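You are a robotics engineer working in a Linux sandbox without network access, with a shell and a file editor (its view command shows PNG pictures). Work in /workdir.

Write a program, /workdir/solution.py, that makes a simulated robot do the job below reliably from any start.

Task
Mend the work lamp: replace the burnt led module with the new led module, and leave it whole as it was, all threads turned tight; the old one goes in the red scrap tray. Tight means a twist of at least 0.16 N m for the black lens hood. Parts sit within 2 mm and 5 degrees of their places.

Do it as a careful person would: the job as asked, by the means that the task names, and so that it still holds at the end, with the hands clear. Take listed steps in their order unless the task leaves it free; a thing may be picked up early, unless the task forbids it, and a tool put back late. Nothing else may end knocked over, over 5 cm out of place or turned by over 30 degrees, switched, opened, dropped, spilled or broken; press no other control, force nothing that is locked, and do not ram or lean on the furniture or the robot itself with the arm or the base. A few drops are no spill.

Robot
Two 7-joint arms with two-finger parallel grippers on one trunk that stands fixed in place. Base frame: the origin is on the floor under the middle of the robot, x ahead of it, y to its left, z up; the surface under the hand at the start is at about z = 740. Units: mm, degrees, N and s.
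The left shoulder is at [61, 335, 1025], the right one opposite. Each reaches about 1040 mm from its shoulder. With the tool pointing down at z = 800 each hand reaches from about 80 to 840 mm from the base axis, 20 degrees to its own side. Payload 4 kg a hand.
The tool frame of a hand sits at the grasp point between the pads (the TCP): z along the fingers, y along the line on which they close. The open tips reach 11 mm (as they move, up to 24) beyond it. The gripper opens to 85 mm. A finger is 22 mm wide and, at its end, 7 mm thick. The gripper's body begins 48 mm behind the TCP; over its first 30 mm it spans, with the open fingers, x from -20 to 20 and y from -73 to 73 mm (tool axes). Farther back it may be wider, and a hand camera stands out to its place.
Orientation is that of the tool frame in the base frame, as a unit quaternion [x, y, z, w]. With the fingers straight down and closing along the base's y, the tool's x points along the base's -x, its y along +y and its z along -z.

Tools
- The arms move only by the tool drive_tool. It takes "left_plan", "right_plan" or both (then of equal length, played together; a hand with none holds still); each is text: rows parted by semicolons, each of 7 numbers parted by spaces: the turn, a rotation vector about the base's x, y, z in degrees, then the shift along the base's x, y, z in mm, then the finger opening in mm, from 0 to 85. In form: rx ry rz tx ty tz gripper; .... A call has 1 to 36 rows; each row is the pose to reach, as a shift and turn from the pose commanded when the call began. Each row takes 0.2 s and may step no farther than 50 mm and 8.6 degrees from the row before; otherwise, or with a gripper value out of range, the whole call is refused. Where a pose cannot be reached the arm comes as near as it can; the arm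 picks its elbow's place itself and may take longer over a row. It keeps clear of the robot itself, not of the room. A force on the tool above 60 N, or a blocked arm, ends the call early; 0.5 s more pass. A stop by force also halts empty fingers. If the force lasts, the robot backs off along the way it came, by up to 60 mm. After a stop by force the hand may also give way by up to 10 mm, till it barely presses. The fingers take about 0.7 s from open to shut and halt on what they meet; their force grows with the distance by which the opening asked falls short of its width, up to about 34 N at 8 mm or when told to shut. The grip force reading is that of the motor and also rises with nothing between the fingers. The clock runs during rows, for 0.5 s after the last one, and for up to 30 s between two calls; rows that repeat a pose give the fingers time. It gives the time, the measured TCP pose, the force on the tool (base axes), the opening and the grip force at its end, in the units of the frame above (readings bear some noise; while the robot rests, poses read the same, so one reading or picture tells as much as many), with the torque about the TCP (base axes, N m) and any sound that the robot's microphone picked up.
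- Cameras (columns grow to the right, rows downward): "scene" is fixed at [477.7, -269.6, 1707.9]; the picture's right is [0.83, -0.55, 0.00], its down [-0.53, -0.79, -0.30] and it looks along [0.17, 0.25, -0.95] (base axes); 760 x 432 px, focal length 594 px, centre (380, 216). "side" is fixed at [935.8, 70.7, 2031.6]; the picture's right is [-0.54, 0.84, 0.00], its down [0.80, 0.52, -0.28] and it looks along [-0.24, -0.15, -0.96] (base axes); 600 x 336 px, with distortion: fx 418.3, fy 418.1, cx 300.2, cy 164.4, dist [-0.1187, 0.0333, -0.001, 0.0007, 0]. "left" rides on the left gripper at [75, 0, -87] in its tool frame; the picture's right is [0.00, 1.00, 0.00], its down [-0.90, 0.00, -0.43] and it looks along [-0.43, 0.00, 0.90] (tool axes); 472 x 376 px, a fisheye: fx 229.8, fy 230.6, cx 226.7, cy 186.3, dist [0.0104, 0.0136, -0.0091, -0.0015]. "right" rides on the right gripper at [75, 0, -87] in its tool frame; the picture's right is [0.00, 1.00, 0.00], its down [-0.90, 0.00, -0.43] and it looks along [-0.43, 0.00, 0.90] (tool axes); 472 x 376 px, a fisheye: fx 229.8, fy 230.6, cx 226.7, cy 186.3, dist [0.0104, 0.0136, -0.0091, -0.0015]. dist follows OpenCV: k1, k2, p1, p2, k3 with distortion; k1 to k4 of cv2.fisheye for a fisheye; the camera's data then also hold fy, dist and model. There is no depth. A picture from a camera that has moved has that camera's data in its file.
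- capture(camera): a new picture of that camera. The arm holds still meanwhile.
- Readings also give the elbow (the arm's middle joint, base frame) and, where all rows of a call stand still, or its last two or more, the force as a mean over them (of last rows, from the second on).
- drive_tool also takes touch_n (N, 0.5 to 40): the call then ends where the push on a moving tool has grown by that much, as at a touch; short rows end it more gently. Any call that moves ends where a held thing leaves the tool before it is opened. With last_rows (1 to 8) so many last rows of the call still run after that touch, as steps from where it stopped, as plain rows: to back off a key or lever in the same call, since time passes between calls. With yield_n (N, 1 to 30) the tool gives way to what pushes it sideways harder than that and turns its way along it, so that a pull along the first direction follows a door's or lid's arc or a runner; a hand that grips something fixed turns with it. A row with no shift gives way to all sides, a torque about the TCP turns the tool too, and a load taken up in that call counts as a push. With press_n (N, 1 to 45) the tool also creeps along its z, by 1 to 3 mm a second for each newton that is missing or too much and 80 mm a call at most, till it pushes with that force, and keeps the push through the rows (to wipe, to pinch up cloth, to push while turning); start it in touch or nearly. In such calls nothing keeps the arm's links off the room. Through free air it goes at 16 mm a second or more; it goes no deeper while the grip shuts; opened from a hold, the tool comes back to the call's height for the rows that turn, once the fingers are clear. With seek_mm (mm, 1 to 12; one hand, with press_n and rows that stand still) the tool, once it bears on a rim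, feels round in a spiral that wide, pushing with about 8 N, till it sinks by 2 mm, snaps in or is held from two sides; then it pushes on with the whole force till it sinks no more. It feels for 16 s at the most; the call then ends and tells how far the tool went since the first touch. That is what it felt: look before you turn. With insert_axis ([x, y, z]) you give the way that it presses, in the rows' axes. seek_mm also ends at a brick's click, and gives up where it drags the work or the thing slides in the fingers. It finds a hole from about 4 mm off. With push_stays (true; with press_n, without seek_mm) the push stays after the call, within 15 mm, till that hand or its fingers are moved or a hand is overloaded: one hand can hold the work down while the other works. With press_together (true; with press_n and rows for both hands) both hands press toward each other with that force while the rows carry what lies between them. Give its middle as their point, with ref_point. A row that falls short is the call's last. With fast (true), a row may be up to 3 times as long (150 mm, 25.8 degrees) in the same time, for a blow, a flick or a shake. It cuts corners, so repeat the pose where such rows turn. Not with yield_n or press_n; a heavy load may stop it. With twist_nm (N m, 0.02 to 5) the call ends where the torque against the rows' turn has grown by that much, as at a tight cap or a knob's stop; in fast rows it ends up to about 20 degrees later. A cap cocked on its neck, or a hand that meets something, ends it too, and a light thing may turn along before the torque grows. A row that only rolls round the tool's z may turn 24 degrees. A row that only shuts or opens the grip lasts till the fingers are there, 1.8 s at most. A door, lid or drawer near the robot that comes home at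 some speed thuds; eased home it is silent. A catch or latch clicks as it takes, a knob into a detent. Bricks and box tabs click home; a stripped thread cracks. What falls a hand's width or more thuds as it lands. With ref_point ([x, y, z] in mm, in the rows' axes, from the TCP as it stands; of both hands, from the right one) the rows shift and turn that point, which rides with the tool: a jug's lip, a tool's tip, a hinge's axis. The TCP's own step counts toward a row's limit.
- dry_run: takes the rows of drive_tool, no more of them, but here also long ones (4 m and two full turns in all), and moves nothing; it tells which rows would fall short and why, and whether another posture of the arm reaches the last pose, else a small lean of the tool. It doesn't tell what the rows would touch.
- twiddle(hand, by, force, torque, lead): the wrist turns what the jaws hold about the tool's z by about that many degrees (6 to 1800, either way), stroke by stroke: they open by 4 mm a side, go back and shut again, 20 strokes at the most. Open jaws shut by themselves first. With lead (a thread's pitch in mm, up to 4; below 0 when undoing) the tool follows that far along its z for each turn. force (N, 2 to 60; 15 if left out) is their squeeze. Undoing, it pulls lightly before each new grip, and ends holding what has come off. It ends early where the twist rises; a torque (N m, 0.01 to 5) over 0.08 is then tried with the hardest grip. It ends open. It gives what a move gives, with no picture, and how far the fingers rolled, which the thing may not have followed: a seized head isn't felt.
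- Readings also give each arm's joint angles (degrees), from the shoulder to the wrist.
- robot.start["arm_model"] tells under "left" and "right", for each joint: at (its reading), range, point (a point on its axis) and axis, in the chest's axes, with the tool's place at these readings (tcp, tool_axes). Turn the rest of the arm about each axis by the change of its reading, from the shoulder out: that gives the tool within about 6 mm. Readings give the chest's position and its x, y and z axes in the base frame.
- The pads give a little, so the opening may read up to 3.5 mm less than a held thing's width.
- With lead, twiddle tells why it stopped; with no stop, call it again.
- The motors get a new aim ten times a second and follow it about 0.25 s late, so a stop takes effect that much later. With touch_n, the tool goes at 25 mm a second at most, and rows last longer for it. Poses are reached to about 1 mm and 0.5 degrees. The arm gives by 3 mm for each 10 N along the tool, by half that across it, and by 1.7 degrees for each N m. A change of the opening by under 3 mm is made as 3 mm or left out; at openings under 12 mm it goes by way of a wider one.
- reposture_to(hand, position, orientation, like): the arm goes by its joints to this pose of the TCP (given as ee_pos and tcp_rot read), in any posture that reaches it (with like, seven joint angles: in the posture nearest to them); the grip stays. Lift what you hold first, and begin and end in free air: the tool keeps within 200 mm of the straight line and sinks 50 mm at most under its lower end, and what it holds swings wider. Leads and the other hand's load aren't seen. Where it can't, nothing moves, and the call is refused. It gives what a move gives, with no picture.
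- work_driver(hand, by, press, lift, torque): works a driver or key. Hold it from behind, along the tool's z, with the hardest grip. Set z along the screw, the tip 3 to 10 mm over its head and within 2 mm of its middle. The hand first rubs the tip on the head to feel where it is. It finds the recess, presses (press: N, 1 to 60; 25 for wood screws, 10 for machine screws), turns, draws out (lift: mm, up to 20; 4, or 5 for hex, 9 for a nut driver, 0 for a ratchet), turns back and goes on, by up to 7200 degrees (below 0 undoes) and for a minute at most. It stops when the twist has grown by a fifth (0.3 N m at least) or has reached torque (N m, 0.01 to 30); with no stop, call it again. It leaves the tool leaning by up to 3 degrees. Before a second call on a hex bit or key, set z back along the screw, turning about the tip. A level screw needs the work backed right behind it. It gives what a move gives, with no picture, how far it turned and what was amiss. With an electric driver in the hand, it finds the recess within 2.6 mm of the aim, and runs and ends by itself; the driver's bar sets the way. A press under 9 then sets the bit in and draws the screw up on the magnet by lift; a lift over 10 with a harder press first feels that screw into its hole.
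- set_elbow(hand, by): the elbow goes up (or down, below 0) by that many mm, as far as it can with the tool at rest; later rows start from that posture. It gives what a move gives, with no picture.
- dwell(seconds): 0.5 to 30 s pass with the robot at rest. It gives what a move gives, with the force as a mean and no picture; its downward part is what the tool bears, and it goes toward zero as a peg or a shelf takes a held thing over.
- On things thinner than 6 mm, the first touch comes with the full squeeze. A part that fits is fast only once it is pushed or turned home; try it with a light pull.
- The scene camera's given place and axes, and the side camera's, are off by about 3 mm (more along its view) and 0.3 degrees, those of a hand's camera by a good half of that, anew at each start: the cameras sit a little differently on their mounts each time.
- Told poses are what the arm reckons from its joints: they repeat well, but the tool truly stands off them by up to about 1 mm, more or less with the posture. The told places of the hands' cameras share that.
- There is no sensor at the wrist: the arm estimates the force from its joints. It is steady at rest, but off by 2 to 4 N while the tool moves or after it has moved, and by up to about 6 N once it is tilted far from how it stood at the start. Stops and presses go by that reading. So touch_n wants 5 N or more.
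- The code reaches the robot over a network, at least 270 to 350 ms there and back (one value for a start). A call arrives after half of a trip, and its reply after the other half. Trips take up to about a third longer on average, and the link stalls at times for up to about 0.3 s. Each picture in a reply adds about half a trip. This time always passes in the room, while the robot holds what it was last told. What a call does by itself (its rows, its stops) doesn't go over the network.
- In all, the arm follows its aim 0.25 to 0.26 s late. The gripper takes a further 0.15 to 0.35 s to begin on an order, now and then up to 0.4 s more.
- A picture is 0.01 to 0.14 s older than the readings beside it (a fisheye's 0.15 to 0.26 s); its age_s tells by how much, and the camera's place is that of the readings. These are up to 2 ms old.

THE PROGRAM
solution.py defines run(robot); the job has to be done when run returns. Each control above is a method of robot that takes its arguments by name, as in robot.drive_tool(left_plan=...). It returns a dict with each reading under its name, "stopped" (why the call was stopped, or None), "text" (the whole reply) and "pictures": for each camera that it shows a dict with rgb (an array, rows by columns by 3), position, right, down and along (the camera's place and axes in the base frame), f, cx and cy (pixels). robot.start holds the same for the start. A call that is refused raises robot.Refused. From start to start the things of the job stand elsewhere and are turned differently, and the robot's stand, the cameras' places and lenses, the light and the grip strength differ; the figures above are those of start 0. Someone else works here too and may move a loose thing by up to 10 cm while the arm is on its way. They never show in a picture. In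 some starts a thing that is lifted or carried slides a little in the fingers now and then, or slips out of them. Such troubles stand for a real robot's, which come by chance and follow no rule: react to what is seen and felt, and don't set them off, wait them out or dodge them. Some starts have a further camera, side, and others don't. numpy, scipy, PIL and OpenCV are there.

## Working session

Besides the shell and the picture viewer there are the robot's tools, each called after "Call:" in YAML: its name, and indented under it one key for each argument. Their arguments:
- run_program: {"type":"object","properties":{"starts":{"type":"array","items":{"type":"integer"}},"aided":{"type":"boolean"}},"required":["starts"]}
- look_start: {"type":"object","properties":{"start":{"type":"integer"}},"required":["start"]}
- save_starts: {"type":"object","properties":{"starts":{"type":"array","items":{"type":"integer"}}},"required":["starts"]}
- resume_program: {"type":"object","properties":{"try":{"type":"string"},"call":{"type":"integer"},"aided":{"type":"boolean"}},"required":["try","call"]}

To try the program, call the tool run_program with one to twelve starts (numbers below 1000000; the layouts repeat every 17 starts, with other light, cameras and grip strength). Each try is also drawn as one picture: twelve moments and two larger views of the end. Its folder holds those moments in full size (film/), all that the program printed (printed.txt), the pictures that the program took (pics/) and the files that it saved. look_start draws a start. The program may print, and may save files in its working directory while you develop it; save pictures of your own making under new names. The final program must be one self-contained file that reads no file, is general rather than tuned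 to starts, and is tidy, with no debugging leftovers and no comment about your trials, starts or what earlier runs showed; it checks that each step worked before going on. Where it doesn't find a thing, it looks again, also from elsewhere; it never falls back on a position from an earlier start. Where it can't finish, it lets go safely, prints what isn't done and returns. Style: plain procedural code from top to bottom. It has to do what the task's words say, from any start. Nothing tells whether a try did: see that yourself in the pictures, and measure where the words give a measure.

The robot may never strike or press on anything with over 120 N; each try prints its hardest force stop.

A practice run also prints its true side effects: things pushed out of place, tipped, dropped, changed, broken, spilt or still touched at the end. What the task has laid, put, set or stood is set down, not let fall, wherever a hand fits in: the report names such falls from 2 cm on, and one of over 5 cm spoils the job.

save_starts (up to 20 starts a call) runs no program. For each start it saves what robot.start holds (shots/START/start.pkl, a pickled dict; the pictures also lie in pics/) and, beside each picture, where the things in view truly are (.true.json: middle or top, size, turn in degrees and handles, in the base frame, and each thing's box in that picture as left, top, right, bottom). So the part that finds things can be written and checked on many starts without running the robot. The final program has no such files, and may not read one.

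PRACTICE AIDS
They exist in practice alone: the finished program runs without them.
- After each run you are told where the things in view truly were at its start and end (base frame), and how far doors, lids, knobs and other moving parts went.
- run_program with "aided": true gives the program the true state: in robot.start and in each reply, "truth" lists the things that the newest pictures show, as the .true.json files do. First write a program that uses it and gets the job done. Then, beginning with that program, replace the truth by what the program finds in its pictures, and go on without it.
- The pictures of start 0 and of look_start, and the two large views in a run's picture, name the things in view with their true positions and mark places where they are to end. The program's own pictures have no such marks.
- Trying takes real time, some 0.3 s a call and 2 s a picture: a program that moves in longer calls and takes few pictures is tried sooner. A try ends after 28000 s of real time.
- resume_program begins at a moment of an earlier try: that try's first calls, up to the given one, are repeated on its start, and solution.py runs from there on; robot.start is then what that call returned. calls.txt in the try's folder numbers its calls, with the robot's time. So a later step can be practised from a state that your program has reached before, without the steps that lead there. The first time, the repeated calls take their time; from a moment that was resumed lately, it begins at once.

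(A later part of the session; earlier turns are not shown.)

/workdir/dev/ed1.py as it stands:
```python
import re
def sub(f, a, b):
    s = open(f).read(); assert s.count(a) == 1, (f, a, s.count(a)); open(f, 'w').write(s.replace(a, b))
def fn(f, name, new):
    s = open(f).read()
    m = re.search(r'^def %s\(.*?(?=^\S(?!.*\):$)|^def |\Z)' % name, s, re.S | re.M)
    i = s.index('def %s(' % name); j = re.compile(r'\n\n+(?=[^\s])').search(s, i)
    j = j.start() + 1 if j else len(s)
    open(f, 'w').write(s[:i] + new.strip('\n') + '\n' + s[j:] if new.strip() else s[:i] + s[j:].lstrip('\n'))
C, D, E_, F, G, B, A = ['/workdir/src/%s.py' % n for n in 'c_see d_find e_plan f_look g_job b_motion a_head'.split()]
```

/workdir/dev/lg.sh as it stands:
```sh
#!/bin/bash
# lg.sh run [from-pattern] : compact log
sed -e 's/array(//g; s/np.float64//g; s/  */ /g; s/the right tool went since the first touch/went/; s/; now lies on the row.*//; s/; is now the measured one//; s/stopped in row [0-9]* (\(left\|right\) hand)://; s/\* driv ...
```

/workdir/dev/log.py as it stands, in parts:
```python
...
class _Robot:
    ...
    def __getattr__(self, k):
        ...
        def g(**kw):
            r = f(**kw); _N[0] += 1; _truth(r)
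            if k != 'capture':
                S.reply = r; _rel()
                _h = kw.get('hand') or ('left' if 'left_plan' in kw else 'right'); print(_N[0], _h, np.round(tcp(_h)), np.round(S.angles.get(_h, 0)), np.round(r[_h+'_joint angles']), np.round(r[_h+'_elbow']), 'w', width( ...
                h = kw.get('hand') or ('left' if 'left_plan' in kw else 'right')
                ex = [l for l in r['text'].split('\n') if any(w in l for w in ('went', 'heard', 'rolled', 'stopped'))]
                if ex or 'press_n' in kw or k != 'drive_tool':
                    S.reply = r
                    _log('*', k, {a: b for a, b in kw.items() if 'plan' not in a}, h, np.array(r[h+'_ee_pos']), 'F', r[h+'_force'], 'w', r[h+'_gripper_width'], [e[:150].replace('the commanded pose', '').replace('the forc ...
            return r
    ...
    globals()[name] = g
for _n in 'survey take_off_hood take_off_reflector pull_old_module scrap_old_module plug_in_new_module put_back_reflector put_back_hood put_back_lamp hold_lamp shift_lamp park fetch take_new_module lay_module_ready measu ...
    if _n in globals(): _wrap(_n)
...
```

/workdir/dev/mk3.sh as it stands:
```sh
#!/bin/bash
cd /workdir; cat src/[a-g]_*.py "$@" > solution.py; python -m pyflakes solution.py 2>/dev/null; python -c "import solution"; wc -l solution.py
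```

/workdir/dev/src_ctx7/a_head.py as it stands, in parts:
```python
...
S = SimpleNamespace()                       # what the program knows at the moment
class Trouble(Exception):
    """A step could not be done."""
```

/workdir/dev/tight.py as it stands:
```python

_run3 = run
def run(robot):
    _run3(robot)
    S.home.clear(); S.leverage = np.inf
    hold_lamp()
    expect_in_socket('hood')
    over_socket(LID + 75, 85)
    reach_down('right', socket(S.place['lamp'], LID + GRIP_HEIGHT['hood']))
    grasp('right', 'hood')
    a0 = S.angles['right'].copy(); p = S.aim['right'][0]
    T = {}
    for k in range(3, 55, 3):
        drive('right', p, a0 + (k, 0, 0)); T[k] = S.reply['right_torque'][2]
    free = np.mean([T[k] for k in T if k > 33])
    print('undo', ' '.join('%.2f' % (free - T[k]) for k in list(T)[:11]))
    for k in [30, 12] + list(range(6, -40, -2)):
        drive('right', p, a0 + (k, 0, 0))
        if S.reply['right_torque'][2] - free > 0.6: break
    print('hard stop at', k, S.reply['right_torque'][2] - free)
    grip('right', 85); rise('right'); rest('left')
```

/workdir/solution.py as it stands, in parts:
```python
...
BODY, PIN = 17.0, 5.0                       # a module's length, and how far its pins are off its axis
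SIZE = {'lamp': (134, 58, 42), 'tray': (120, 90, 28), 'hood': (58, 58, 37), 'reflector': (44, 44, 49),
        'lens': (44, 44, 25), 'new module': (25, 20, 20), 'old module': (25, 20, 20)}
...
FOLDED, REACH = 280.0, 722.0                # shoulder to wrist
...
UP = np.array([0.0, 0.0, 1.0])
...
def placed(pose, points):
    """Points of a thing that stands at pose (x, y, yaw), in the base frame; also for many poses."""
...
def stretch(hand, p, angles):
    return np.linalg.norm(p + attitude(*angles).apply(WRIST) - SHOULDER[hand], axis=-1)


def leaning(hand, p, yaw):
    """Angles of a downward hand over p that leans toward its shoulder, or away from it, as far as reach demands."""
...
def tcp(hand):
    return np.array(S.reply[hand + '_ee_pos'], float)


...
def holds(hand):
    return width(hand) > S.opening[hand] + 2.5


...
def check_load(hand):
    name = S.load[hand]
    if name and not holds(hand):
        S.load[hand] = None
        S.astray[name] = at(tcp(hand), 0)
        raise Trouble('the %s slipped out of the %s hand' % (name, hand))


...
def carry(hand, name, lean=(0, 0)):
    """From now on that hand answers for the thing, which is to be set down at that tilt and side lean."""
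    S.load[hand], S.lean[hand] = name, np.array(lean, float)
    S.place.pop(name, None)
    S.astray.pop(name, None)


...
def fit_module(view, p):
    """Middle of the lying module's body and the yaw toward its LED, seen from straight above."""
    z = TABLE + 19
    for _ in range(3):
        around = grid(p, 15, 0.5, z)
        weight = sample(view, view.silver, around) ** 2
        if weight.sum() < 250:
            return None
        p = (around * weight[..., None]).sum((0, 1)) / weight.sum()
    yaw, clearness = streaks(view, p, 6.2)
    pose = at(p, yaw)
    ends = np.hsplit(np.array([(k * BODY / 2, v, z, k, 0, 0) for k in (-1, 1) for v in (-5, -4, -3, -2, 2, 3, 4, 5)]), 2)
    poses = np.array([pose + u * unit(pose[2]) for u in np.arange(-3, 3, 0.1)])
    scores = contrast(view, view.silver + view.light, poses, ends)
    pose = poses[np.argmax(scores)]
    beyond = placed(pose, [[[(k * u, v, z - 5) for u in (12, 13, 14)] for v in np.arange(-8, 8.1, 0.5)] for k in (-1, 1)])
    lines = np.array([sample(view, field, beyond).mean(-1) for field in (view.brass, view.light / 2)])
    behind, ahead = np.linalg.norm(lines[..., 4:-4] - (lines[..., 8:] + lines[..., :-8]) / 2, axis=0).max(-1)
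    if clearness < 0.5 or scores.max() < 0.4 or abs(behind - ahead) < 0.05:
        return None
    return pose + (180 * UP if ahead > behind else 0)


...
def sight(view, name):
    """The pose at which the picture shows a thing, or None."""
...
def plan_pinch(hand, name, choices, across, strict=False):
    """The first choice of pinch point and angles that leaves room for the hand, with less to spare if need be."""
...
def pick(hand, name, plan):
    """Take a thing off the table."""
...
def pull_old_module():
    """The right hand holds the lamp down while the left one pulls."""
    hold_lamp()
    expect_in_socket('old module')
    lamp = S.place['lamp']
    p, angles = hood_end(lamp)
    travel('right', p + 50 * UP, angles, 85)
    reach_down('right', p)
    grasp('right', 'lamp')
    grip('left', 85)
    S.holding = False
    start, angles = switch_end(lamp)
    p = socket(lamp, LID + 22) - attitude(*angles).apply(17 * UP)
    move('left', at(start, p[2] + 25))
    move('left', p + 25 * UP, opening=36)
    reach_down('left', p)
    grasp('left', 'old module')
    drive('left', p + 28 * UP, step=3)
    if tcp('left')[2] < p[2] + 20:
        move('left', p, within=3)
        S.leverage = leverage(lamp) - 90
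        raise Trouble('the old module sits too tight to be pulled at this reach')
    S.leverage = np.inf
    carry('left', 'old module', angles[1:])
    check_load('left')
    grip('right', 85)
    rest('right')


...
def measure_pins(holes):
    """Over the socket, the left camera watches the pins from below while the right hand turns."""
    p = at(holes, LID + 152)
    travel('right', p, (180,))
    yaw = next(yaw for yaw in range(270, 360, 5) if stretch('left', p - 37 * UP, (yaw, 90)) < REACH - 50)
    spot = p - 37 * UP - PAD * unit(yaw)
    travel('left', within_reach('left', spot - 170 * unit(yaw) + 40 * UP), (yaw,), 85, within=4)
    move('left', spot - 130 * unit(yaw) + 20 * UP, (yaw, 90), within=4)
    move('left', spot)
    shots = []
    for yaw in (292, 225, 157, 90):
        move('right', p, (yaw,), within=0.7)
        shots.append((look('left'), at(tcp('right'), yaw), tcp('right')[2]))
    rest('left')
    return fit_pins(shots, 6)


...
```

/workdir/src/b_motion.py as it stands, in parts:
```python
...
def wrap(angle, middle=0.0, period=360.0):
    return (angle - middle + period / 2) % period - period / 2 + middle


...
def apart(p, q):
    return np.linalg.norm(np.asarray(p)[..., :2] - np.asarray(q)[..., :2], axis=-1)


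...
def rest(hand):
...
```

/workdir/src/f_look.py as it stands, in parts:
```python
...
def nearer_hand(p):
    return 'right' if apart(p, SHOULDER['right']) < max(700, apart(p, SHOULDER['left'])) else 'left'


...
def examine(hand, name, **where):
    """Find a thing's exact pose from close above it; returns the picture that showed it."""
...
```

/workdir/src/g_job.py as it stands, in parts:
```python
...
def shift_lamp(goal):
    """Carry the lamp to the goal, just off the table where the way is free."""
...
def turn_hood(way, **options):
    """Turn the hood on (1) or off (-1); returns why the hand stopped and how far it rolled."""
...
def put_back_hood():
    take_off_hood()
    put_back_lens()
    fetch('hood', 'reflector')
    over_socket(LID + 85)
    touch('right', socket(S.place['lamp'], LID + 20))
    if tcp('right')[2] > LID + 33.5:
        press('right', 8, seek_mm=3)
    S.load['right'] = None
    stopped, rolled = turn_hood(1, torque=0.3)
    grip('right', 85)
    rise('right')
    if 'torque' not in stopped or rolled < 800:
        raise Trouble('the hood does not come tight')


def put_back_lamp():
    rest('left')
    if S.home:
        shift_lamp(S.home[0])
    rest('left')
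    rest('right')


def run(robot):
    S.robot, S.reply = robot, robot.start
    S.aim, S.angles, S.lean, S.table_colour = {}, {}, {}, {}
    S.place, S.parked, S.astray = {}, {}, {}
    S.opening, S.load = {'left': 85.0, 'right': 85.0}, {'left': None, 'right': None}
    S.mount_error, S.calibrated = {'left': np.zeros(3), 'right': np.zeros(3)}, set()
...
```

```bash
cd /workdir && grep -h -c crack runs/062_*/log.txt | tr '\n' ' '; for s in 72 73 74; do grep END runs/062_start$s/log.txt | cut -c1-70; done; dev/lg.sh 062_start72 plug_in_new | awk '/put_back_reflector/{exit} 1' | grep -v -e 'examine left' -e examine_lying -e reposture | cut -c1-190 | head -70
```

```text
0 0 0 0 0 0 0 0 1147.7 #486  END {'lamp': ([604.0, -98.0, 765.0], -74.0, 0), 'tray': (
1064.6 #470  END {'lamp': ([652.0, 99.0, 765.0], -118.0, 0), 'tray': (
 920.1 #389  END {'lamp': ([611.0, -68.0, 765.0], -135.0, 0), 'tray': 
 358.4 #139 plug_in_new_module
 369.3 #144 examine right lamp -> ([604.2, -72.8, -70.2]), 'true', ([603, -72, 765], -70, 0))
 369.3 #144 take_new_module
 369.3 #144 lay_module_flat
 397.7 #158 calibrate left new module -> [-1.1 -0.5 0. ]
 409.5 #166 confirm left new module -> ('true', ([686, 50, 750], -156, 90))
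 416.3 #170 grasp left new module 20 -> ([697. , 55.6, 766.7]), 20, 36.6)
 416.3 #170 meeting_place -> [538. 116. 875.]
 418.6 #171 held left new module [-12.1 0.6 16.4 172.2 90. ] at [697. 56. 875.]
 421.4 #172 held left new module [-12.2 0.1 16.4 162. 90. ] at [538. 116. 875.]
 425.0 #174 fit_pins . 2 -> (1, [ 0.6, 20.4, 0. ]), 'true', (0), 1)
 435.1 #178 grasp right new module -> ([538. , 98.8, 912.5]), 20, 37.2)
 437.1 #179 insert_module
 437.1 #179 calibrate right lamp -> [-0.1 1.6 0. ]
 439.5 #180 held right new module [ 0.7 0. 26.3 0. 1. ] at [538. 99. 912.]
 457.4 #186 examine_socket right -> ([ 615.8, -103.8, 0. ]), 'true', [ 614.6, -103.9, 0. ]))
 457.4 #186 uppermost . [604.3 -71.9 -70.2] -> nothing
 457.4 #186 find_holes . [604.3 -71.9 -70.2] -> ([ 615.8, -103.7, -70.2]), [ 615.8, -103.8, 782. ]))
 457.4 #186 measure_pins [ 615.8 -103.7 -70.2]
 490.7 #201 SLID right new module [ 0.4 -0.3 25.3 15. 0. ] at [ 615. -103. 933.]
 504.9 #207 fit_pins . 6 -> (4, [-0.2, 0.1, -0.3]), 'true', (15), 0)
 504.9 #207 push_pins_in [ 615.8 -103.7 -70.2] [-0.2 0.1 -0.3] 22
 514.6 #214 {'touch_n': 5} right [ 614.2 -104.7 819.8] F [0.5, 0.5, 0.8] w 19.7 [" TOUCH
 514.6 #214 land [ 615.7 -103.5 822. ] -> [-1.54, -1.25, -2.2]
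 517.4 #215 {'touch_n': 22} right [ 614.4 -104.7 819.4] F [1.4, -0.1, 1.8] w 20.0 [" TOUCH
 525.4 #222 {'touch_n': 5} right [ 616.5 -103.1 819. ] F [2, 0.3, 0.2] w 20.0 [" TOUCH
 525.4 #222 land [ 615.7 -103.5 819.8] -> [0.76, 0.35, -0.8]
 528.7 #223 SLID right new module [ 0.3 0.4 19.8 14. 5. ] at [ 615. -103. 815.]
 528.7 #223 {'touch_n': 22} right [ 615.2 -102.7 814.8] F [1.7, 1.5, 0] w 19.7 [" TOUCH
 536.4 #228 examine_socket right -> ([ 615.2, -104.1, 0. ]), 'true', [ 614.1, -104.1, 0. ]))
 536.4 #228 uppermost . [603.7 -72.1 -70.2] -> loose module
 536.4 #228 !! TROUBLE the new module is not in its socket
 536.4 #228 get_clear
 542.3 #230 recover new module
 547.5 #233 examine right lamp -> ([604.4, -72.8, -71.3]), 'true', ([603, -72, 765], -71, 0))
 547.5 #233 find_loose_module . [604.4 -72.8 -71.3] -> ([ 609.1, -107.2, 71.4]), ([685, 302, 754], 125, 90), ([609, -105, 793], 146, 33))
 551.5 #237 examine_socket right -> ([ 615.2, -104. , 0. ]), 'true', [ 614.1, -104.1, 0. ]))
 551.5 #237 uppermost . [604.2 -71.8 -71.3] -> loose module
 551.5 #237 lift_off_lamp new module [ 609.1 -107.2 71.4]
 561.3 #242 grasp right new module -> ([ 608.7, -107.3, 814.6]), 19.7, 36.5)
 561.3 #242 set_down right
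 563.2 #243 held right new module [ 1.4 -0. 22. -98.4 34. ] at [ 608. -107. 875.]
 570.1 #246 {'touch_n': 6} right [471.8 -80.3 772.7] F [2.2, -1, 0.5] w 19.7 [" TOUCH
 573.8 #248 plug_in_new_module
 578.1 #251 examine right lamp -> ([604.3, -72.9, -71.2]), 'true', ([603, -72, 765], -71, 0))
 578.1 #251 take_new_module
 578.1 #251 lay_module_flat
 583.0 #255 examine right new module -> ([470. , -82.6, -47.9]), 'true', ([471, -78, 751], 153, 33))
 587.3 #259 examine right new module -> ([469.6, -81.8, -12.2]), 'true', ([471, -78, 751], 153, 33))
 592.5 #263 confirm right new module -> ('true', ([471, -78, 751], 153, 33))
 597.7 #265 grasp right new module 22 -> ([468.9, -82. , 766.5]), 20, 37.1)
 597.7 #265 set_down right
 600.1 #266 held right new module [ 2.8 0.3 14.8 -66.8 34. ] at [468. -82. 875.]
 612.4 #270 {'touch_n': 6} right [471.2 -66.2 761.6] F [2.2, 4.4, 1.4] w 19.7 [" TOUCH
 624.6 #276 examine right new module -> ([471.1, -79.1, -83.2]), 'true', ([471, -81, 750], 0, 90))
 624.6 #276 calibrate left new module -> [-1.1 -0.5 0. ]
 642.6 #285 confirm left new module -> ('true', ([471, -81, 750], 0, 90))
 648.1 #287 grasp left new module 20 -> ([469.8, -91.9, 766.6]), 19.7, 37.1)
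 648.1 #287 meeting_place -> [538. 116. 875.]
 650.4 #288 held left new module [ -9.5 0.5 16. -89.8 90. ] at [470. -92. 875.]
 664.2 #295 fit_pins . 2 -> (1, [ 1.6, 21.5, 120. ]), 'true', (27), 1)
 671.3 #297 held left new module [-10.3 -0.5 17.8 -63. 0. ] at [538. 117. 875.]
 675.5 #299 grasp right new module -> ([538.4, 99. , 912. ]), 20, 36.4)
 677.5 #300 insert_module
 679.2 #301 held right new module [-0.5 -0.1 27.1 -2. 0. ] at [538. 99. 912.]
 693.5 #305 SLID right new module [-0.2 -0. 27.2 -4.5 1. ] at [587. -36. 875.]
 694.9 #307 examine_socket right -> ([ 615.1, -104.1, 0. ]), 'true', [ 614.1, -104.1, 0. ]))
 705.4 #312 examine_socket right -> ([ 615.1, -104. , 0. ]), 'true', [ 614.1, -104.1, 0. ]))
 705.4 #312 calibrate right lamp -> [-0.2 1.5 0. ]
 712.3 #316 examine_socket right -> ([ 615.3, -104. , 0. ]), 'true', [ 614.1, -104.1, 0. ]))
```

```bash
cd /workdir/dev && cat > ed2.py <<'EOF'
from ed1 import *
sub(G, "turn_hood(1, torque=0.3)", "turn_hood(1, torque=0.45)")
fn(G, 'put_back_lamp', '''
def put_back_lamp():
    """If the lamp had to be moved, return it to where it stood; then both hands go to rest."""
    rest('left')
    if S.home:
        home = S.home[0]
        shift_lamp(home)
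        examine(nearer_hand(home), 'lamp')
        if apart(S.place['lamp'], home) > 15 or abs(wrap(S.place['lamp'][2] - home[2])) > 10:
            raise Trouble('the lamp is not back in its place')
    rest('left')
    rest('right')
''')
EOF
python ed2.py; cd ..; sed -i "s/_log('\*', k, {a: b for a, b in kw.items() if 'plan' not in a}, h,/_log('*', k, {a: b for a, b in kw.items() if 'plan' not in a and a not in ('position', 'orientation', 'like')}, h,/" dev/log.py; dev/mk3.sh dev/log.py dev/tight.py
```

```text
1688 solution.py
```

Call:
run_program:
  starts: [72,79,80,81,82,83]
  aided: true

```text
start 72: the program ran to its end; ended at 1019 s after 440 calls; force stops 1, the hardest at 60 N; side effects: none; picture: runs/063_start72/film.png
truly, at the start (base frame, mm): yellow lamp body middle [604.0, -98.0, 765.0], turned -74.0 degrees; reflector middle [613.0, -130.0, 797.0], turned -74.0 degrees; lens middle [613.0, -130.0, 818.0], turned -74.0 degrees; new led module middle [686.0, 50.0, 750.0], turned -156.0 degrees; black lens hood middle [613.0, -130.0, 801.0], turned -74.0 degrees; burnt led module middle [613.0, -130.0, 788.0], turned -74.0 degrees; scrap tray top [670.0, 302.0, 744.0], turned -119.0 degrees; red scrap tray middle [670.0, 302.0, 754.0], turned -119.0 degrees; work lamp leaflet middle [893.0, -204.0, 873.0], turned -92.0 degrees
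truly, at the end (base frame, mm): yellow lamp body middle [606.0, -74.0, 765.0], turned -70.0 degrees; reflector middle [617.0, -106.0, 797.0], turned -45.0 degrees; lens middle [618.0, -105.0, 818.0], turned -44.0 degrees; new led module middle [617.0, -106.0, 788.0], turned 110.0 degrees; black lens hood middle [617.0, -106.0, 801.0], turned -106.0 degrees; burnt led module middle [681.0, 309.0, 754.0], turned 126.0 degrees; scrap tray top [670.0, 302.0, 744.0], turned -119.0 degrees; red scrap tray middle [670.0, 302.0, 754.0], turned -119.0 degrees
The lamp is mended.
undo 0.28 0.25 0.26 0.21 0.17 0.10 0.02 0.01 0.06 -0.06 -0.08
hard stop at -4 0.7371428571428572

start 79: the program ran to its end; ended at 997 s after 425 calls; force stops 0; side effects: none; picture: runs/063_start79/film.png
truly, at the start (base frame, mm): yellow lamp body middle [671.0, 91.0, 765.0], turned -117.0 degrees; reflector middle [656.0, 60.0, 797.0], turned -117.0 degrees; lens middle [656.0, 60.0, 818.0], turned -117.0 degrees; new led module middle [622.0, 196.0, 750.0], turned 57.0 degrees; black lens hood middle [656.0, 60.0, 801.0], turned -117.0 degrees; burnt led module middle [656.0, 60.0, 788.0], turned -117.0 degrees; scrap tray top [481.0, 251.0, 744.0], turned -59.0 degrees; red scrap tray middle [481.0, 251.0, 754.0], turned -59.0 degrees
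truly, at the end (base frame, mm): yellow lamp body middle [638.0, 67.0, 765.0], turned -110.0 degrees; reflector middle [627.0, 35.0, 797.0], turned -124.0 degrees; lens middle [627.0, 35.0, 818.0], turned -123.0 degrees; new led module middle [627.0, 35.0, 788.0], turned 70.0 degrees; black lens hood middle [627.0, 35.0, 801.0], turned -162.0 degrees; burnt led module middle [488.0, 262.0, 754.0], turned -66.0 degrees; scrap tray top [481.0, 251.0, 744.0], turned -59.0 degrees; red scrap tray middle [481.0, 251.0, 754.0], turned -59.0 degrees
The lamp is mended.
undo 0.06 0.23 0.18 0.17 0.16 0.04 0.11 0.14 0.04 -0.05 0.01
hard stop at -2 0.7771428571428571

start 80: the program ran to its end; ended at 912 s after 373 calls; force stops 0; side effects: none; picture: runs/063_start80/film.png
truly, at the start (base frame, mm): yellow lamp body middle [501.0, -2.0, 765.0], turned -91.0 degrees; reflector middle [500.0, -36.0, 797.0], turned -91.0 degrees; lens middle [500.0, -36.0, 818.0], turned -91.0 degrees; new led module middle [480.0, -205.0, 750.0], turned -57.0 degrees; black lens hood middle [500.0, -36.0, 801.0], turned -91.0 degrees; burnt led module middle [500.0, -36.0, 788.0], turned -91.0 degrees; scrap tray top [624.0, 235.0, 744.0], turned -115.0 degrees; red scrap tray middle [624.0, 235.0, 754.0], turned -115.0 degrees; work lamp leaflet middle [779.0, -95.0, 873.0], turned -78.0 degrees
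truly, at the end (base frame, mm): yellow lamp body middle [505.0, 4.0, 765.0], turned -91.0 degrees; reflector middle [504.0, -30.0, 797.0], turned -81.0 degrees; lens middle [505.0, -30.0, 818.0], turned -81.0 degrees; new led module middle [505.0, -30.0, 788.0], turned 89.0 degrees; black lens hood middle [505.0, -30.0, 801.0], turned -116.0 degrees; burnt led module middle [630.0, 247.0, 754.0], turned -65.0 degrees; scrap tray top [624.0, 235.0, 744.0], turned -115.0 degrees; red scrap tray middle [624.0, 235.0, 754.0], turned -115.0 degrees
The lamp is mended.
undo 0.07 0.14 0.28 0.24 0.03 -0.05 -0.00 -0.03 -0.02 -0.02 -0.00
hard stop at -4 0.7242857142857143

start 81: the program ran to its end; ended at 1285 s after 600 calls; force stops 0; side effects: none; picture: runs/063_start81/film.png
truly, at the start (base frame, mm): yellow lamp body middle [725.0, -81.0, 765.0], turned -105.0 degrees; reflector middle [716.0, -114.0, 797.0], turned -105.0 degrees; lens middle [716.0, -114.0, 818.0], turned -105.0 degrees; new led module middle [581.0, 30.0, 750.0], turned -36.0 degrees; black lens hood middle [716.0, -114.0, 801.0], turned -105.0 degrees; burnt led module middle [716.0, -114.0, 788.0], turned -105.0 degrees; scrap tray top [622.0, 166.0, 744.0], turned -64.0 degrees; red scrap tray middle [622.0, 166.0, 754.0], turned -64.0 degrees
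truly, at the end (base frame, mm): yellow lamp body middle [699.0, -80.0, 765.0], turned -95.0 degrees; reflector middle [696.0, -114.0, 797.0], turned -3.0 degrees; lens middle [696.0, -114.0, 818.0], turned 2.0 degrees; new led module middle [696.0, -114.0, 788.0], turned 85.0 degrees; black lens hood middle [696.0, -113.0, 801.0], turned 20.0 degrees; burnt led module middle [635.0, 161.0, 754.0], turned 107.0 degrees; scrap tray top [622.0, 166.0, 744.0], turned -64.0 degrees; red scrap tray middle [622.0, 166.0, 754.0], turned -64.0 degrees
Trouble: there is no room to take the lamp.
The lamp is mended.
undo 0.07 0.12 0.18 0.15 0.20 0.12 0.08 0.05 0.10 0.06 0.13
hard stop at -8 0.7428571428571429

start 82: the program ran to its end; ended at 972 s after 442 calls; force stops 0; side effects: none; picture: runs/063_start82/film.png
truly, at the start (base frame, mm): yellow lamp body middle [626.0, -148.0, 765.0], turned -102.0 degrees; reflector middle [618.0, -182.0, 797.0], turned -102.0 degrees; lens middle [618.0, -182.0, 818.0], turned -102.0 degrees; new led module middle [663.0, -304.0, 750.0], turned 154.0 degrees; black lens hood middle [618.0, -182.0, 801.0], turned -102.0 degrees; burnt led module middle [618.0, -182.0, 788.0], turned -102.0 degrees; scrap tray top [712.0, 146.0, 744.0], turned -51.0 degrees; red scrap tray middle [712.0, 146.0, 754.0], turned -51.0 degrees
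truly, at the end (base frame, mm): yellow lamp body middle [625.0, -148.0, 765.0], turned -102.0 degrees; reflector middle [618.0, -181.0, 797.0], turned -79.0 degrees; lens middle [618.0, -181.0, 818.0], turned -78.0 degrees; new led module middle [618.0, -181.0, 788.0], turned 78.0 degrees; black lens hood middle [618.0, -182.0, 801.0], turned -131.0 degrees; burnt led module middle [725.0, 140.0, 754.0], turned 107.0 degrees; scrap tray top [712.0, 146.0, 744.0], turned -51.0 degrees; red scrap tray middle [712.0, 146.0, 754.0], turned -51.0 degrees; work lamp leaflet middle [874.0, -286.0, 873.0], turned -76.0 degrees
The lamp is mended.
undo 0.22 0.17 0.16 0.18 0.11 0.05 0.10 -0.03 -0.03 -0.08 -0.07
hard stop at -2 0.9628571428571429

start 83: the program ran to its end; ended at 1484 s after 697 calls; force stops 1, the hardest at 70 N; side effects: none; picture: runs/063_start83/film.png
truly, at the start (base frame, mm): yellow lamp body middle [529.0, -22.0, 765.0], turned -102.0 degrees; reflector middle [522.0, -56.0, 797.0], turned -102.0 degrees; lens middle [522.0, -56.0, 818.0], turned -102.0 degrees; new led module middle [631.0, -341.0, 750.0], turned 177.0 degrees; black lens hood middle [522.0, -56.0, 801.0], turned -102.0 degrees; burnt led module middle [522.0, -56.0, 788.0], turned -102.0 degrees; scrap tray top [561.0, 134.0, 744.0], turned -88.0 degrees; red scrap tray middle [561.0, 134.0, 754.0], turned -88.0 degrees
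truly, at the end (base frame, mm): yellow lamp body middle [497.0, -34.0, 765.0], turned -72.0 degrees; reflector middle [507.0, -67.0, 797.0], turned -53.0 degrees; lens middle [507.0, -67.0, 818.0], turned -53.0 degrees; new led module middle [508.0, -67.0, 788.0], turned 108.0 degrees; black lens hood middle [508.0, -67.0, 801.0], turned -113.0 degrees; burnt led module middle [572.0, 139.0, 754.0], turned -75.0 degrees; scrap tray top [561.0, 134.0, 744.0], turned -88.0 degrees; work lamp leaflet middle [815.0, -344.0, 873.0], turned -100.0 degrees; red scrap tray middle [561.0, 134.0, 754.0], turned -88.0 degrees
truly, parts that move: light switch rocker turns from -7 (shut) to 7 (open) degrees: 7 at the start, 7 to 7 on the way, 7 at the end
Trouble: the left hand was stopped on its way: stopped in row 1 (left hand): the force on the tool passed its limit at 70 N (the readings are from after the stop); the commanded pose is now the measured one.
Trouble: the new module is no longer where it was.
The lamp is mended.
undo 0.10 0.32 -0.11 0.12 0.12 -0.21 0.11 0.10 -0.10 -0.09 -0.12
hard stop at -2 0.7557142857142857
```

```bash
cd /workdir && for s in 72 83; do echo == $s; dev/lg.sh 063_start$s | grep -B7 -A5 'passed its limit' | cut -c1-220; done; echo == 81; dev/lg.sh 063_start81 | grep -B12 -A16 'no room' | cut -c1-200
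```

```text
== 72
 511.0 #216 land [ 616.8 -102.6 822. ] -> [-0.54, -0.39, 0.2]
 513.8 #217 {'touch_n': 22} right [ 616.3 -103.1 822.6] F [2.2, 1.4, 1] w 19.7 [" TOUCH
 522.0 #224 {'touch_n': 5} right [ 616. -102.7 821.6] F [2.7, 1, -0.2] w 19.7 [" TOUCH
 522.0 #224 land [ 617.2 -102.3 822.2] -> [-1.24, -0.39, -0.6]
 525.2 #225 {'touch_n': 22} right [ 615.1 -102.7 818.5] F [2.3, 0, -0.5] w 19.7 [" TOUCH
 533.0 #230 examine_socket right -> ([ 616.2, -104.3, 0. ]), 'true', [ 615.1, -104.1, 0. ]))
 533.0 #230 uppermost . [604.4 -72.4 -69.7] -> new module
 544.0 #235 {'touch_n': 30} right [ 614.8 -104.2 824.6] F [2.1, -0.4, -0.1] w 0.0 ['heard: snap', ' the force on the tool passed its limit at 60 N (the readings are from after the stop); is now the m']
 551.3 #240 examine_socket right -> ([ 616. , -104.4, 0. ]), 'true', [ 615.1, -104.1, 0. ]))
 551.3 #240 uppermost . [604.1 -72.5 -69.7] -> new module
 551.3 #240 put_back_reflector
 551.3 #240 take_off_reflector
 551.3 #240 fetch reflector new module
== 83
 297.4 #104 grasp right lamp -> ([514. , -86.5, 767.8]), 58, 43.5)
 308.6 #110 grasp left old module -> ([506.4, -60. , 812.7]), 19.5, 43.9)
 310.6 #111 {} left [506.4 -60.9 831.5] F [-2.6, -0.7, 0.4] w 0.0 [' the held thing left the tool']
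 311.6 #112 SHORT left [506.6 -59.7 812.5] [108.6 -60. 0. ] miss 10 skew 1 [-23.7, 93.6, -80.3, 116.7, -41.6, -30.5, 132.3]
 312.7 #113 SHORT left [506.6 -59.7 812.5] [108.6 -60. 0. ] miss 9 skew 1 [-23.9, 94.3, -80.7, 116.8, -41.9, -31.1, 133.2]
 313.8 #114 SHORT left [506.6 -59.7 812.5] [108.6 -60. 0. ] miss 9 skew 1 [-23.8, 94.3, -80.6, 116.9, -41.4, -31.3, 132.7]
 314.9 #115 SHORT left [506.6 -59.7 812.5] [108.6 -60. 0. ] miss 8 skew 1 [-23.8, 93.6, -80.1, 116.5, -42, -30.1, 132.7]
 316.1 #116 {} left [507.6 -58.5 821. ] F [-1, 0.5, 2.1] w 0.0 [' the force on the tool passed its limit at 70 N (the readings are from after the stop); is now the mea']
 316.1 #116 !! TROUBLE the left hand was stopped on its way:  the force on the tool passed its limit at 70 N (the readings are from after the stop); the commanded pose is now the measured one
 316.1 #116 get_clear
 325.1 #121 * reposture_to {'hand': 'left'} left [546.8 -26. 945. ] F [-0.4, -0.6, 0.7] w 0.0 []
 327.8 #122 * reposture_to {'hand': 'left'} left [558.4 146.5 945.3] F [-0.6, 0.5, -0.6] w 0.0 []
 330.4 #123 * reposture_to {'hand': 'left'} left [ 488.2 408.6 1011.1] F [-1, 1.8, 0.8] w 0.0 []
 334.7 #125 scrap_old_module
== 81
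 582.8 #257 {'touch_n': 30} right [ 575.3 -151.2 824.6] F [-1.2, 0.3, 3.3] w 0.0 [" TOUCH
 590.0 #262 examine_socket right -> ([ 578. , -151.6, 0. ]), 'true', [ 578.4, -152.8, 0. ]))
 590.0 #262 uppermost . [ 581.4 -117.7 -95.7] -> new module
 590.0 #262 put_back_reflector
 590.0 #262 take_off_reflector
 590.0 #262 fetch reflector new module
 590.0 #262 hold_lamp
 593.8 #266 examine right lamp -> ([ 581.2, -119.2, -95.7]), 'true', ([582, -119, 765], -96, 0))
 593.8 #266 calibrate right lamp -> [-0.3 -1. 0. ]
 593.8 #266 shift_lamp [641.2 -95.2 -70. ]
 599.3 #271 examine right lamp -> ([ 581. , -119.2, -95.7]), 'true', ([582, -119, 765], -96, 0))
 599.3 #271 make_room lamp
 599.3 #271 !! TROUBLE there is no room to take the lamp
 599.3 #271 get_clear
 605.0 #273 recover hood
 605.0 #273 stand_up hood
 610.0 #276 examine right hood -> ([507. , -90.4, 0. ]), 'true', ([507, -92, 758], -14, 0))
 610.0 #276 examine_part right hood -> ('upright', [507. , -90.4, 0. ]), 'true', ([507, -92, 758], -14, 0))
 615.1 #280 confirm right hood -> ('true', ([507, -92, 758], -14, 0))
 621.9 #282 grasp right hood 58 -> ([507.4, -90.7, 767.1]), 57.6, 36)
 621.9 #282 set_down right
 624.3 #283 held right hood [ 0. 0. 9. -174.7 0. ] at [507. -91. 875.]
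 632.4 #286 {'touch_n': 6} right [ 472.3 -296.3 767.2] F [-1.4, 0.5, 2.2] w 57.6 [" TOUCH
 638.2 #291 examine right hood -> ([ 472.6, -295.3, 0. ]), 'true', ([473, -296, 758], -13, 0))
 638.2 #291 examine_part right hood -> ('upright', [ 472.3, -295.3, 0. ]), 'true', ([473, -296, 758], -13, 0))
 638.2 #291 put_back_reflector
 638.2 #291 take_off_reflector
 638.2 #291 fetch reflector new module
 638.2 #291 hold_lamp
```

```bash
cd /workdir && grep -H 'passed its limit' runs/0[3-6]*/log.txt | grep -v TROUBLE | sed -e 's/\* drive_tool//; s/stopped in row.*passed its limit//; s/(the readings.*//' | cut -c1-200; dev/lg.sh 063_start83 | awk '/#125/{f=1} /put_back_reflector/{exit} f' | grep -v -e 'examine' -e reposture -e calibrate | cut -c1-180 | head -50; grep -h 'left the tool' runs/0[4-6]*/log.txt | grep 'left \[' | grep -v TROUBLE | cut -c1-130 | head -20
```

```text
runs/041_start31/log.txt: 413.6 #176       {} left [619.3  50.2 813.9] F [-6.2, 0.9, 2.9] w 19.6 [' at 72 N 
runs/041_start31/log.txt: 422.1 #182       {} left [616.7  51.7 813.8] F [-6.4, 0.1, 3.5] w 19.6 [' at 88 N 
runs/041_start31/log.txt: 429.3 #188       {} left [615.6  52.  813.8] F [-7.0, 2.0, 3.4] w 19.6 [' at 73 N 
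runs/041_start31/log.txt: 436.7 #194         {} left [619.4  51.2 808.3] F [-3.9, 3.3, 2.2] w 19.6 [' at 74 N 
runs/041_start31/log.txt: 444.0 #200         {} left [618.7  51.9 808.5] F [-6.9, 2.6, 3.4] w 19.6 [' at 75 N 
runs/041_start31/log.txt: 451.4 #206         {} left [618.3  51.7 808.3] F [-5.4, 3.2, 3.9] w 19.6 [' at 74 N 
runs/063_start72/log.txt: 544.0 #235     {'touch_n': 30} right [ 614.8 -104.2  824.6] F [2.1, -0.4, -0.1] w 0.0 ['heard: snap', ' at 60 N 
runs/063_start83/log.txt: 316.1 #116       {} left [507.6 -58.5 821. ] F [-1.0, 0.5, 2.1] w 0.0 [' at 70 N 
 334.7 #125 scrap_old_module
 334.7 #125 pull_old_module
 334.7 #125 hold_lamp
 356.1 #138 confirm left lamp -> ('true', ([503, -46, 765], -72, 0))
 362.4 #140 grasp left lamp -> ([488.6, 1.9, 763.8]), 58, 43.3)
 371.7 #147 uppermost . [506.4 -42.1 -71.8] -> old module
 386.2 #153 grasp right lamp -> ([520.6, -87.2, 767.1]), 58, 43.9)
 397.3 #160 grasp left old module -> ([511.3, -60.5, 813.2]), 19.2, 43.7)
 400.2 #161 {} left [512.4 -61. 840.6] F [0.1, 0.1, -0.1] w 18.8 ['heard: pop']
 401.9 #162 held left old module [ -12.7 -1. 28.5 -179.8 3. ] at [512. -61. 840.]
 411.2 #166 held left old module [ -13.1 0.8 28.1 -179.8 63. ] at [513. -60. 875.]
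 425.3 #174 confirm left tray -> ('true', ([561, 134, 754], -88, 0))
 429.2 #176 {'touch_n': 6} left [558.7 135. 780.5] F [-1.2, 0.9, 1.7] w 18.8 [" TOUCH
 439.6 #182 holds_scrap . [561.7 135.3 91.8] -> True
 439.6 #182 plug_in_new_module
 450.3 #187 take_new_module
 450.3 #187 lay_module_flat
 457.2 #191 lay_module_ready
 463.2 #195 confirm right new module -> ('true', ([631, -341, 750], 177, 90))
 468.5 #197 grasp right new module 22 -> ([ 631.7, -339.4, 766.5]), 19.5, 44.1)
 468.5 #197 set_down right .
 470.9 #198 held right new module [ 0.8 1. 16.8 -164.5 90. ] at [ 631. -340. 875.]
 475.6 #199 SLID right new module [ 1.3 1.2 16.2 61. 90. ] at [641. -8. 874.]
 480.6 #201 SLID right new module [ 0.6 0.9 16.7 -102. 90. ] at [640. -8. 767.]
 480.6 #201 {'touch_n': 6} right [640.3 -8.2 766.7] F [-0.6, 0.5, 1.7] w 19.5 [" TOUCH
 518.0 #222 !! TROUBLE the new module is no longer where it was
 518.0 #222 get_clear
 525.5 #226 recover new module
 530.3 #229 plug_in_new_module
 536.6 #233 take_new_module
 536.6 #233 lay_module_flat
 559.4 #246 confirm left new module -> ('true', ([561, -11, 750], 108, 90))
 564.1 #248 grasp left new module 20 -> ([570.2, -7. , 766.2]), 20, 43.5)
 564.1 #248 meeting_place -> [670. -28. 875.]
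 566.4 #249 held left new module [-10.1 0.5 16.3 -89.2 90. ] at [570. -7. 875.]
 573.0 #252 fit_pins . 2 -> (1, [ 1.4, 24. , 94. ]), 'true', (2), 0)
 584.2 #256 grasp right new module -> ([670.1, -44.4, 911.4]), 20, 43.6)
 586.1 #257 insert_module
 587.9 #258 held right new module [ 0.9 1.6 25.3 -2. 0. ] at [670. -44. 911.]
 603.4 #264 uppermost . [508.6 -42. -72.3] -> nothing
 603.4 #264 find_holes . [508.6 -42. -72.3] -> ([518.9, -74.4, -72.3]), [519. , -74.4, 782. ]))
 603.4 #264 measure_pins [518.9 -74.4 -72.3]
 623.4 #271 SLID right new module [-0.2 -0.2 26. -2. 0. ] at [519. -75. 933.]
 641.4 #284 SLID right new module [ 1.7 0.3 25.6 -2. 0. ] at [520. -74. 935.]
 657.6 #292 fit_pins . 6 -> (4, [-0.5, -0.2, -0.8]), 'true', (-2), 0)
 657.6 #292 push_pins_in [518.9 -74.4 -72.3] [-0.5 -0.2 -0.8] 22
 668.4 #299 {'touch_n': 5} right [518.2 -74.4 818.8] F [-0.1, 0.3, 3.3] w 20.0 [" TOUCH
 668.4 #299 land [518.6 -73.9 822. ] -> [-0.37, -0.51, -3.2]
 671.4 #300 {'touch_n': 22} right [517.5 -74.9 816. ] F [-1.1, -0.2, 3.1] w 20.0 [" TOUCH
 679.6 #305 uppermost . [508.7 -41.9 -72.3] -> new module
 418.9 #165      * drive_tool {} left [465.5 239.6 890.2] F [1.0, -2.9, -0.4] w 85.2 ['heard: thud', 'stopped in row 4 (right hand
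 310.6 #111      * drive_tool {} left [506.4 -60.9 831.5] F [-2.6, -0.7, 0.4] w 0.0 ['stopped in row 7 (left hand): the held thing
```

```bash
cd /workdir/dev && cat > ed2.py <<'EOF'
from ed1 import *
sub(G, """    if tcp('left')[2] < p[2] + 20:
""", """    if holds('left') and tcp('left')[2] < p[2] + 20:
""")
sub(G, """    S.leverage = np.inf
    carry('left', 'old module', angles[1:])
    check_load('left')
""", """    carry('left', 'old module', angles[1:])
    check_load('left')
    S.leverage = np.inf
""")
EOF
python ed2.py; cd ..; dev/mk3.sh; python - <<'EOF'
import ast, re
src = open('/workdir/solution.py').read()
tree = ast.parse(src)
names = [n.name for n in tree.body if isinstance(n, ast.FunctionDef)]
for n in tree.body:
    if isinstance(n, ast.Assign):
        names += [x.id for t in n.targets for x in ast.walk(t) if isinstance(x, ast.Name)]
print('unused:', [n for n in names if len(re.findall(r'\b%s\b' % n, src)) < 2])
print('view attrs once:', [a for a in set(re.findall(r'view\.(\w+)', src)) if len(re.findall(r'view\.%s\b' % a, src)) < 2])
print('S attrs:', {a: len(re.findall(r'S\.%s\b' % a, src)) for a in sorted(set(re.findall(r'\bS\.(\w+)', src)))})
print('long lines:', [(i + 1, len(l)) for i, l in enumerate(src.split('\n')) if len(l) > 120])
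print('comments:'); print('\n'.join(l.strip() for l in src.split('\n') if '#' in l and '-----' not in l))
print([w for w in ('truth', 'open(', 'start ', 'debug', 'TODO', 'sleep') if w in src])
EOF
```

```text
1580 solution.py
unused: ['run']
view attrs once: []
S attrs: {'aim': 15, 'angles': 14, 'astray': 11, 'bare': 5, 'calibrated': 4, 'holding': 9, 'home': 4, 'lean': 6, 'leverage': 5, 'load': 15, 'mount_error': 3, 'opening': 10, 'parked': 6, 'place': 85, 'reply': 10, 'robot': 7, 'snapped': 6, 'table_colour': 4}
long lines: [(629, 121), (633, 122), (957, 123), (1031, 125)]
comments:
LID = TABLE + 42                            # top of the lamp's case and floor of its socket
SOCKET, SWITCH = 34.0, -38.0                # from the lamp's middle, along it
BODY, PIN = 17.0, 5.0                       # a module's length, and how far its pins are off its axis
GRIP_HEIGHT = {'hood': 27, 'reflector': 36, 'lens': 28}     # of the TCP over an upright part's foot
FOOT = {'reflector': LID, 'lens': LID + 24}                 # where they stand in the lamp
POSTURE = {'left': (-8, 19, 4, 90, -2, 71, 102), 'right': (3, 20, 20, 90, -7, 71, -72)}      # joints at rest
CAMERA = np.array([75.0, 0.0, -87.0])       # in the tool frame, like the next two
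FINGERTIP, PAD = 23.8, 16.5                 # from the TCP to the fingers' ends, and to where they pinch
FOLDED, REACH = 280.0, 722.0                # shoulder to wrist
TRAVEL = 875.0                              # height at which a hand clears everything on the table
TURNS = (0, -45, 45, -90, 90, -135, 135)    # of a looking hand, from the middle of its wrist's travel
S = SimpleNamespace()                       # what the program knows at the moment
S.astray[name] = S.place[name]          # till it is in the hand
# With its pins in line along the pads, the module doesn't tip over when it is pushed.
# Opened any wider, the fingers would catch inside the collar.
['start ']
```

```bash
cd /workdir && for n in 629 633 957 1031; do sed -n ${n}p solution.py; done; python - <<'EOF'
import glob, cv2, numpy as np
out = {}
for f in glob.glob('/workdir/runs/0[3-6]*/pics/000_right.png') + glob.glob('/workdir/runs/0[3-6]*/pics/000_left.png') + glob.glob('/workdir/shots/*/pics/*_right.png') + glob.glob('/workdir/shots/*/pics/*_left.png'):
    im = cv2.imread(f)[60:200, 130:330].reshape(-1, 3).astype(float)
    s = f.split('/')[3].split('start')[-1]
    out[s, f[-8:-4]] = np.percentile(im.mean(-1), 70)
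v = np.array(sorted(out.values())); print(len(v), v[:6], np.median(v), v[-6:])
EOF
```

```text
    ends = np.hsplit(np.array([(k * BODY / 2, v, z, k, 0, 0) for k in (-1, 1) for v in (-5, -4, -3, -2, 2, 3, 4, 5)]), 2)
    beyond = placed(pose, [[[(k * u, v, z - 5) for u in (12, 13, 14)] for v in np.arange(-8, 8.1, 0.5)] for k in (-1, 1)])
        found = [(pose, -apart(pose, view.position)) for view in views for pose in [sight(view, name)] if pose is not None]
    pick(hand, 'lamp', plan_pinch(hand, 'lamp', [(start, (yaw, *leaning(hand, far, yaw + turned)[1:])) for yaw in yaws], 58))
156 [145.33333333 157.33333333 159.         159.33333333 159.66666667
 162.33333333] 187.66666666666666 [212.         212.33333333 214.         215.66666667 222.66666667
 233.        ]
```

```bash
cd /workdir/dev && cat > ed2.py <<'EOF'
from ed1 import *
sub(D, """    ends = np.hsplit(np.array([(k * BODY / 2, v, z, k, 0, 0) for k in (-1, 1) for v in (-5, -4, -3, -2, 2, 3, 4, 5)]), 2)
""", """    ends = [(k * BODY / 2, v, z, k, 0, 0) for k in (-1, 1) for v in (-5, -4, -3, -2, 2, 3, 4, 5)]
""")
sub(D, "view.silver + view.light, poses, ends)", "view.silver + view.light, poses, np.hsplit(np.array(ends), 2))")
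sub(D, """    beyond = placed(pose, [[[(k * u, v, z - 5) for u in (12, 13, 14)] for v in np.arange(-8, 8.1, 0.5)] for k in (-1, 1)])
""", """    across = np.arange(-8, 8.1, 0.5)
    beyond = placed(pose, [[[(k * u, v, z - 5) for u in (12, 13, 14)] for v in across] for k in (-1, 1)])
""")
sub(F, """        found = [(pose, -apart(pose, view.position)) for view in views for pose in [sight(view, name)] if pose is not None]
""", """        poses = [sight(view, name) for view in views]
        found = [(pose, -apart(pose, view.position)) for view, pose in zip(views, poses) if pose is not None]
""")
sub(G, """    pick(hand, 'lamp', plan_pinch(hand, 'lamp', [(start, (yaw, *leaning(hand, far, yaw + turned)[1:])) for yaw in yaws], 58))
""", """    choices = [(start, (yaw, *leaning(hand, far, yaw + turned)[1:])) for yaw in yaws]
    pick(hand, 'lamp', plan_pinch(hand, 'lamp', choices, SIZE['lamp'][1]))
""")
sub(G, """next(yaw for yaw in range(270, 360, 5) if stretch('left', p - 37 * UP, (yaw, 90)) < REACH - 50)""",
       """next((yaw for yaw in range(270, 355, 5) if stretch('left', p - 37 * UP, (yaw, 90)) < REACH - 50), 355)""")
EOF
python ed2.py; cd ..; dev/mk3.sh; awk 'length > 120' solution.py; cp solution.py dev/final_v1.py; grep -c -e _log -e truth solution.py
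```

```text
1583 solution.py
0
```

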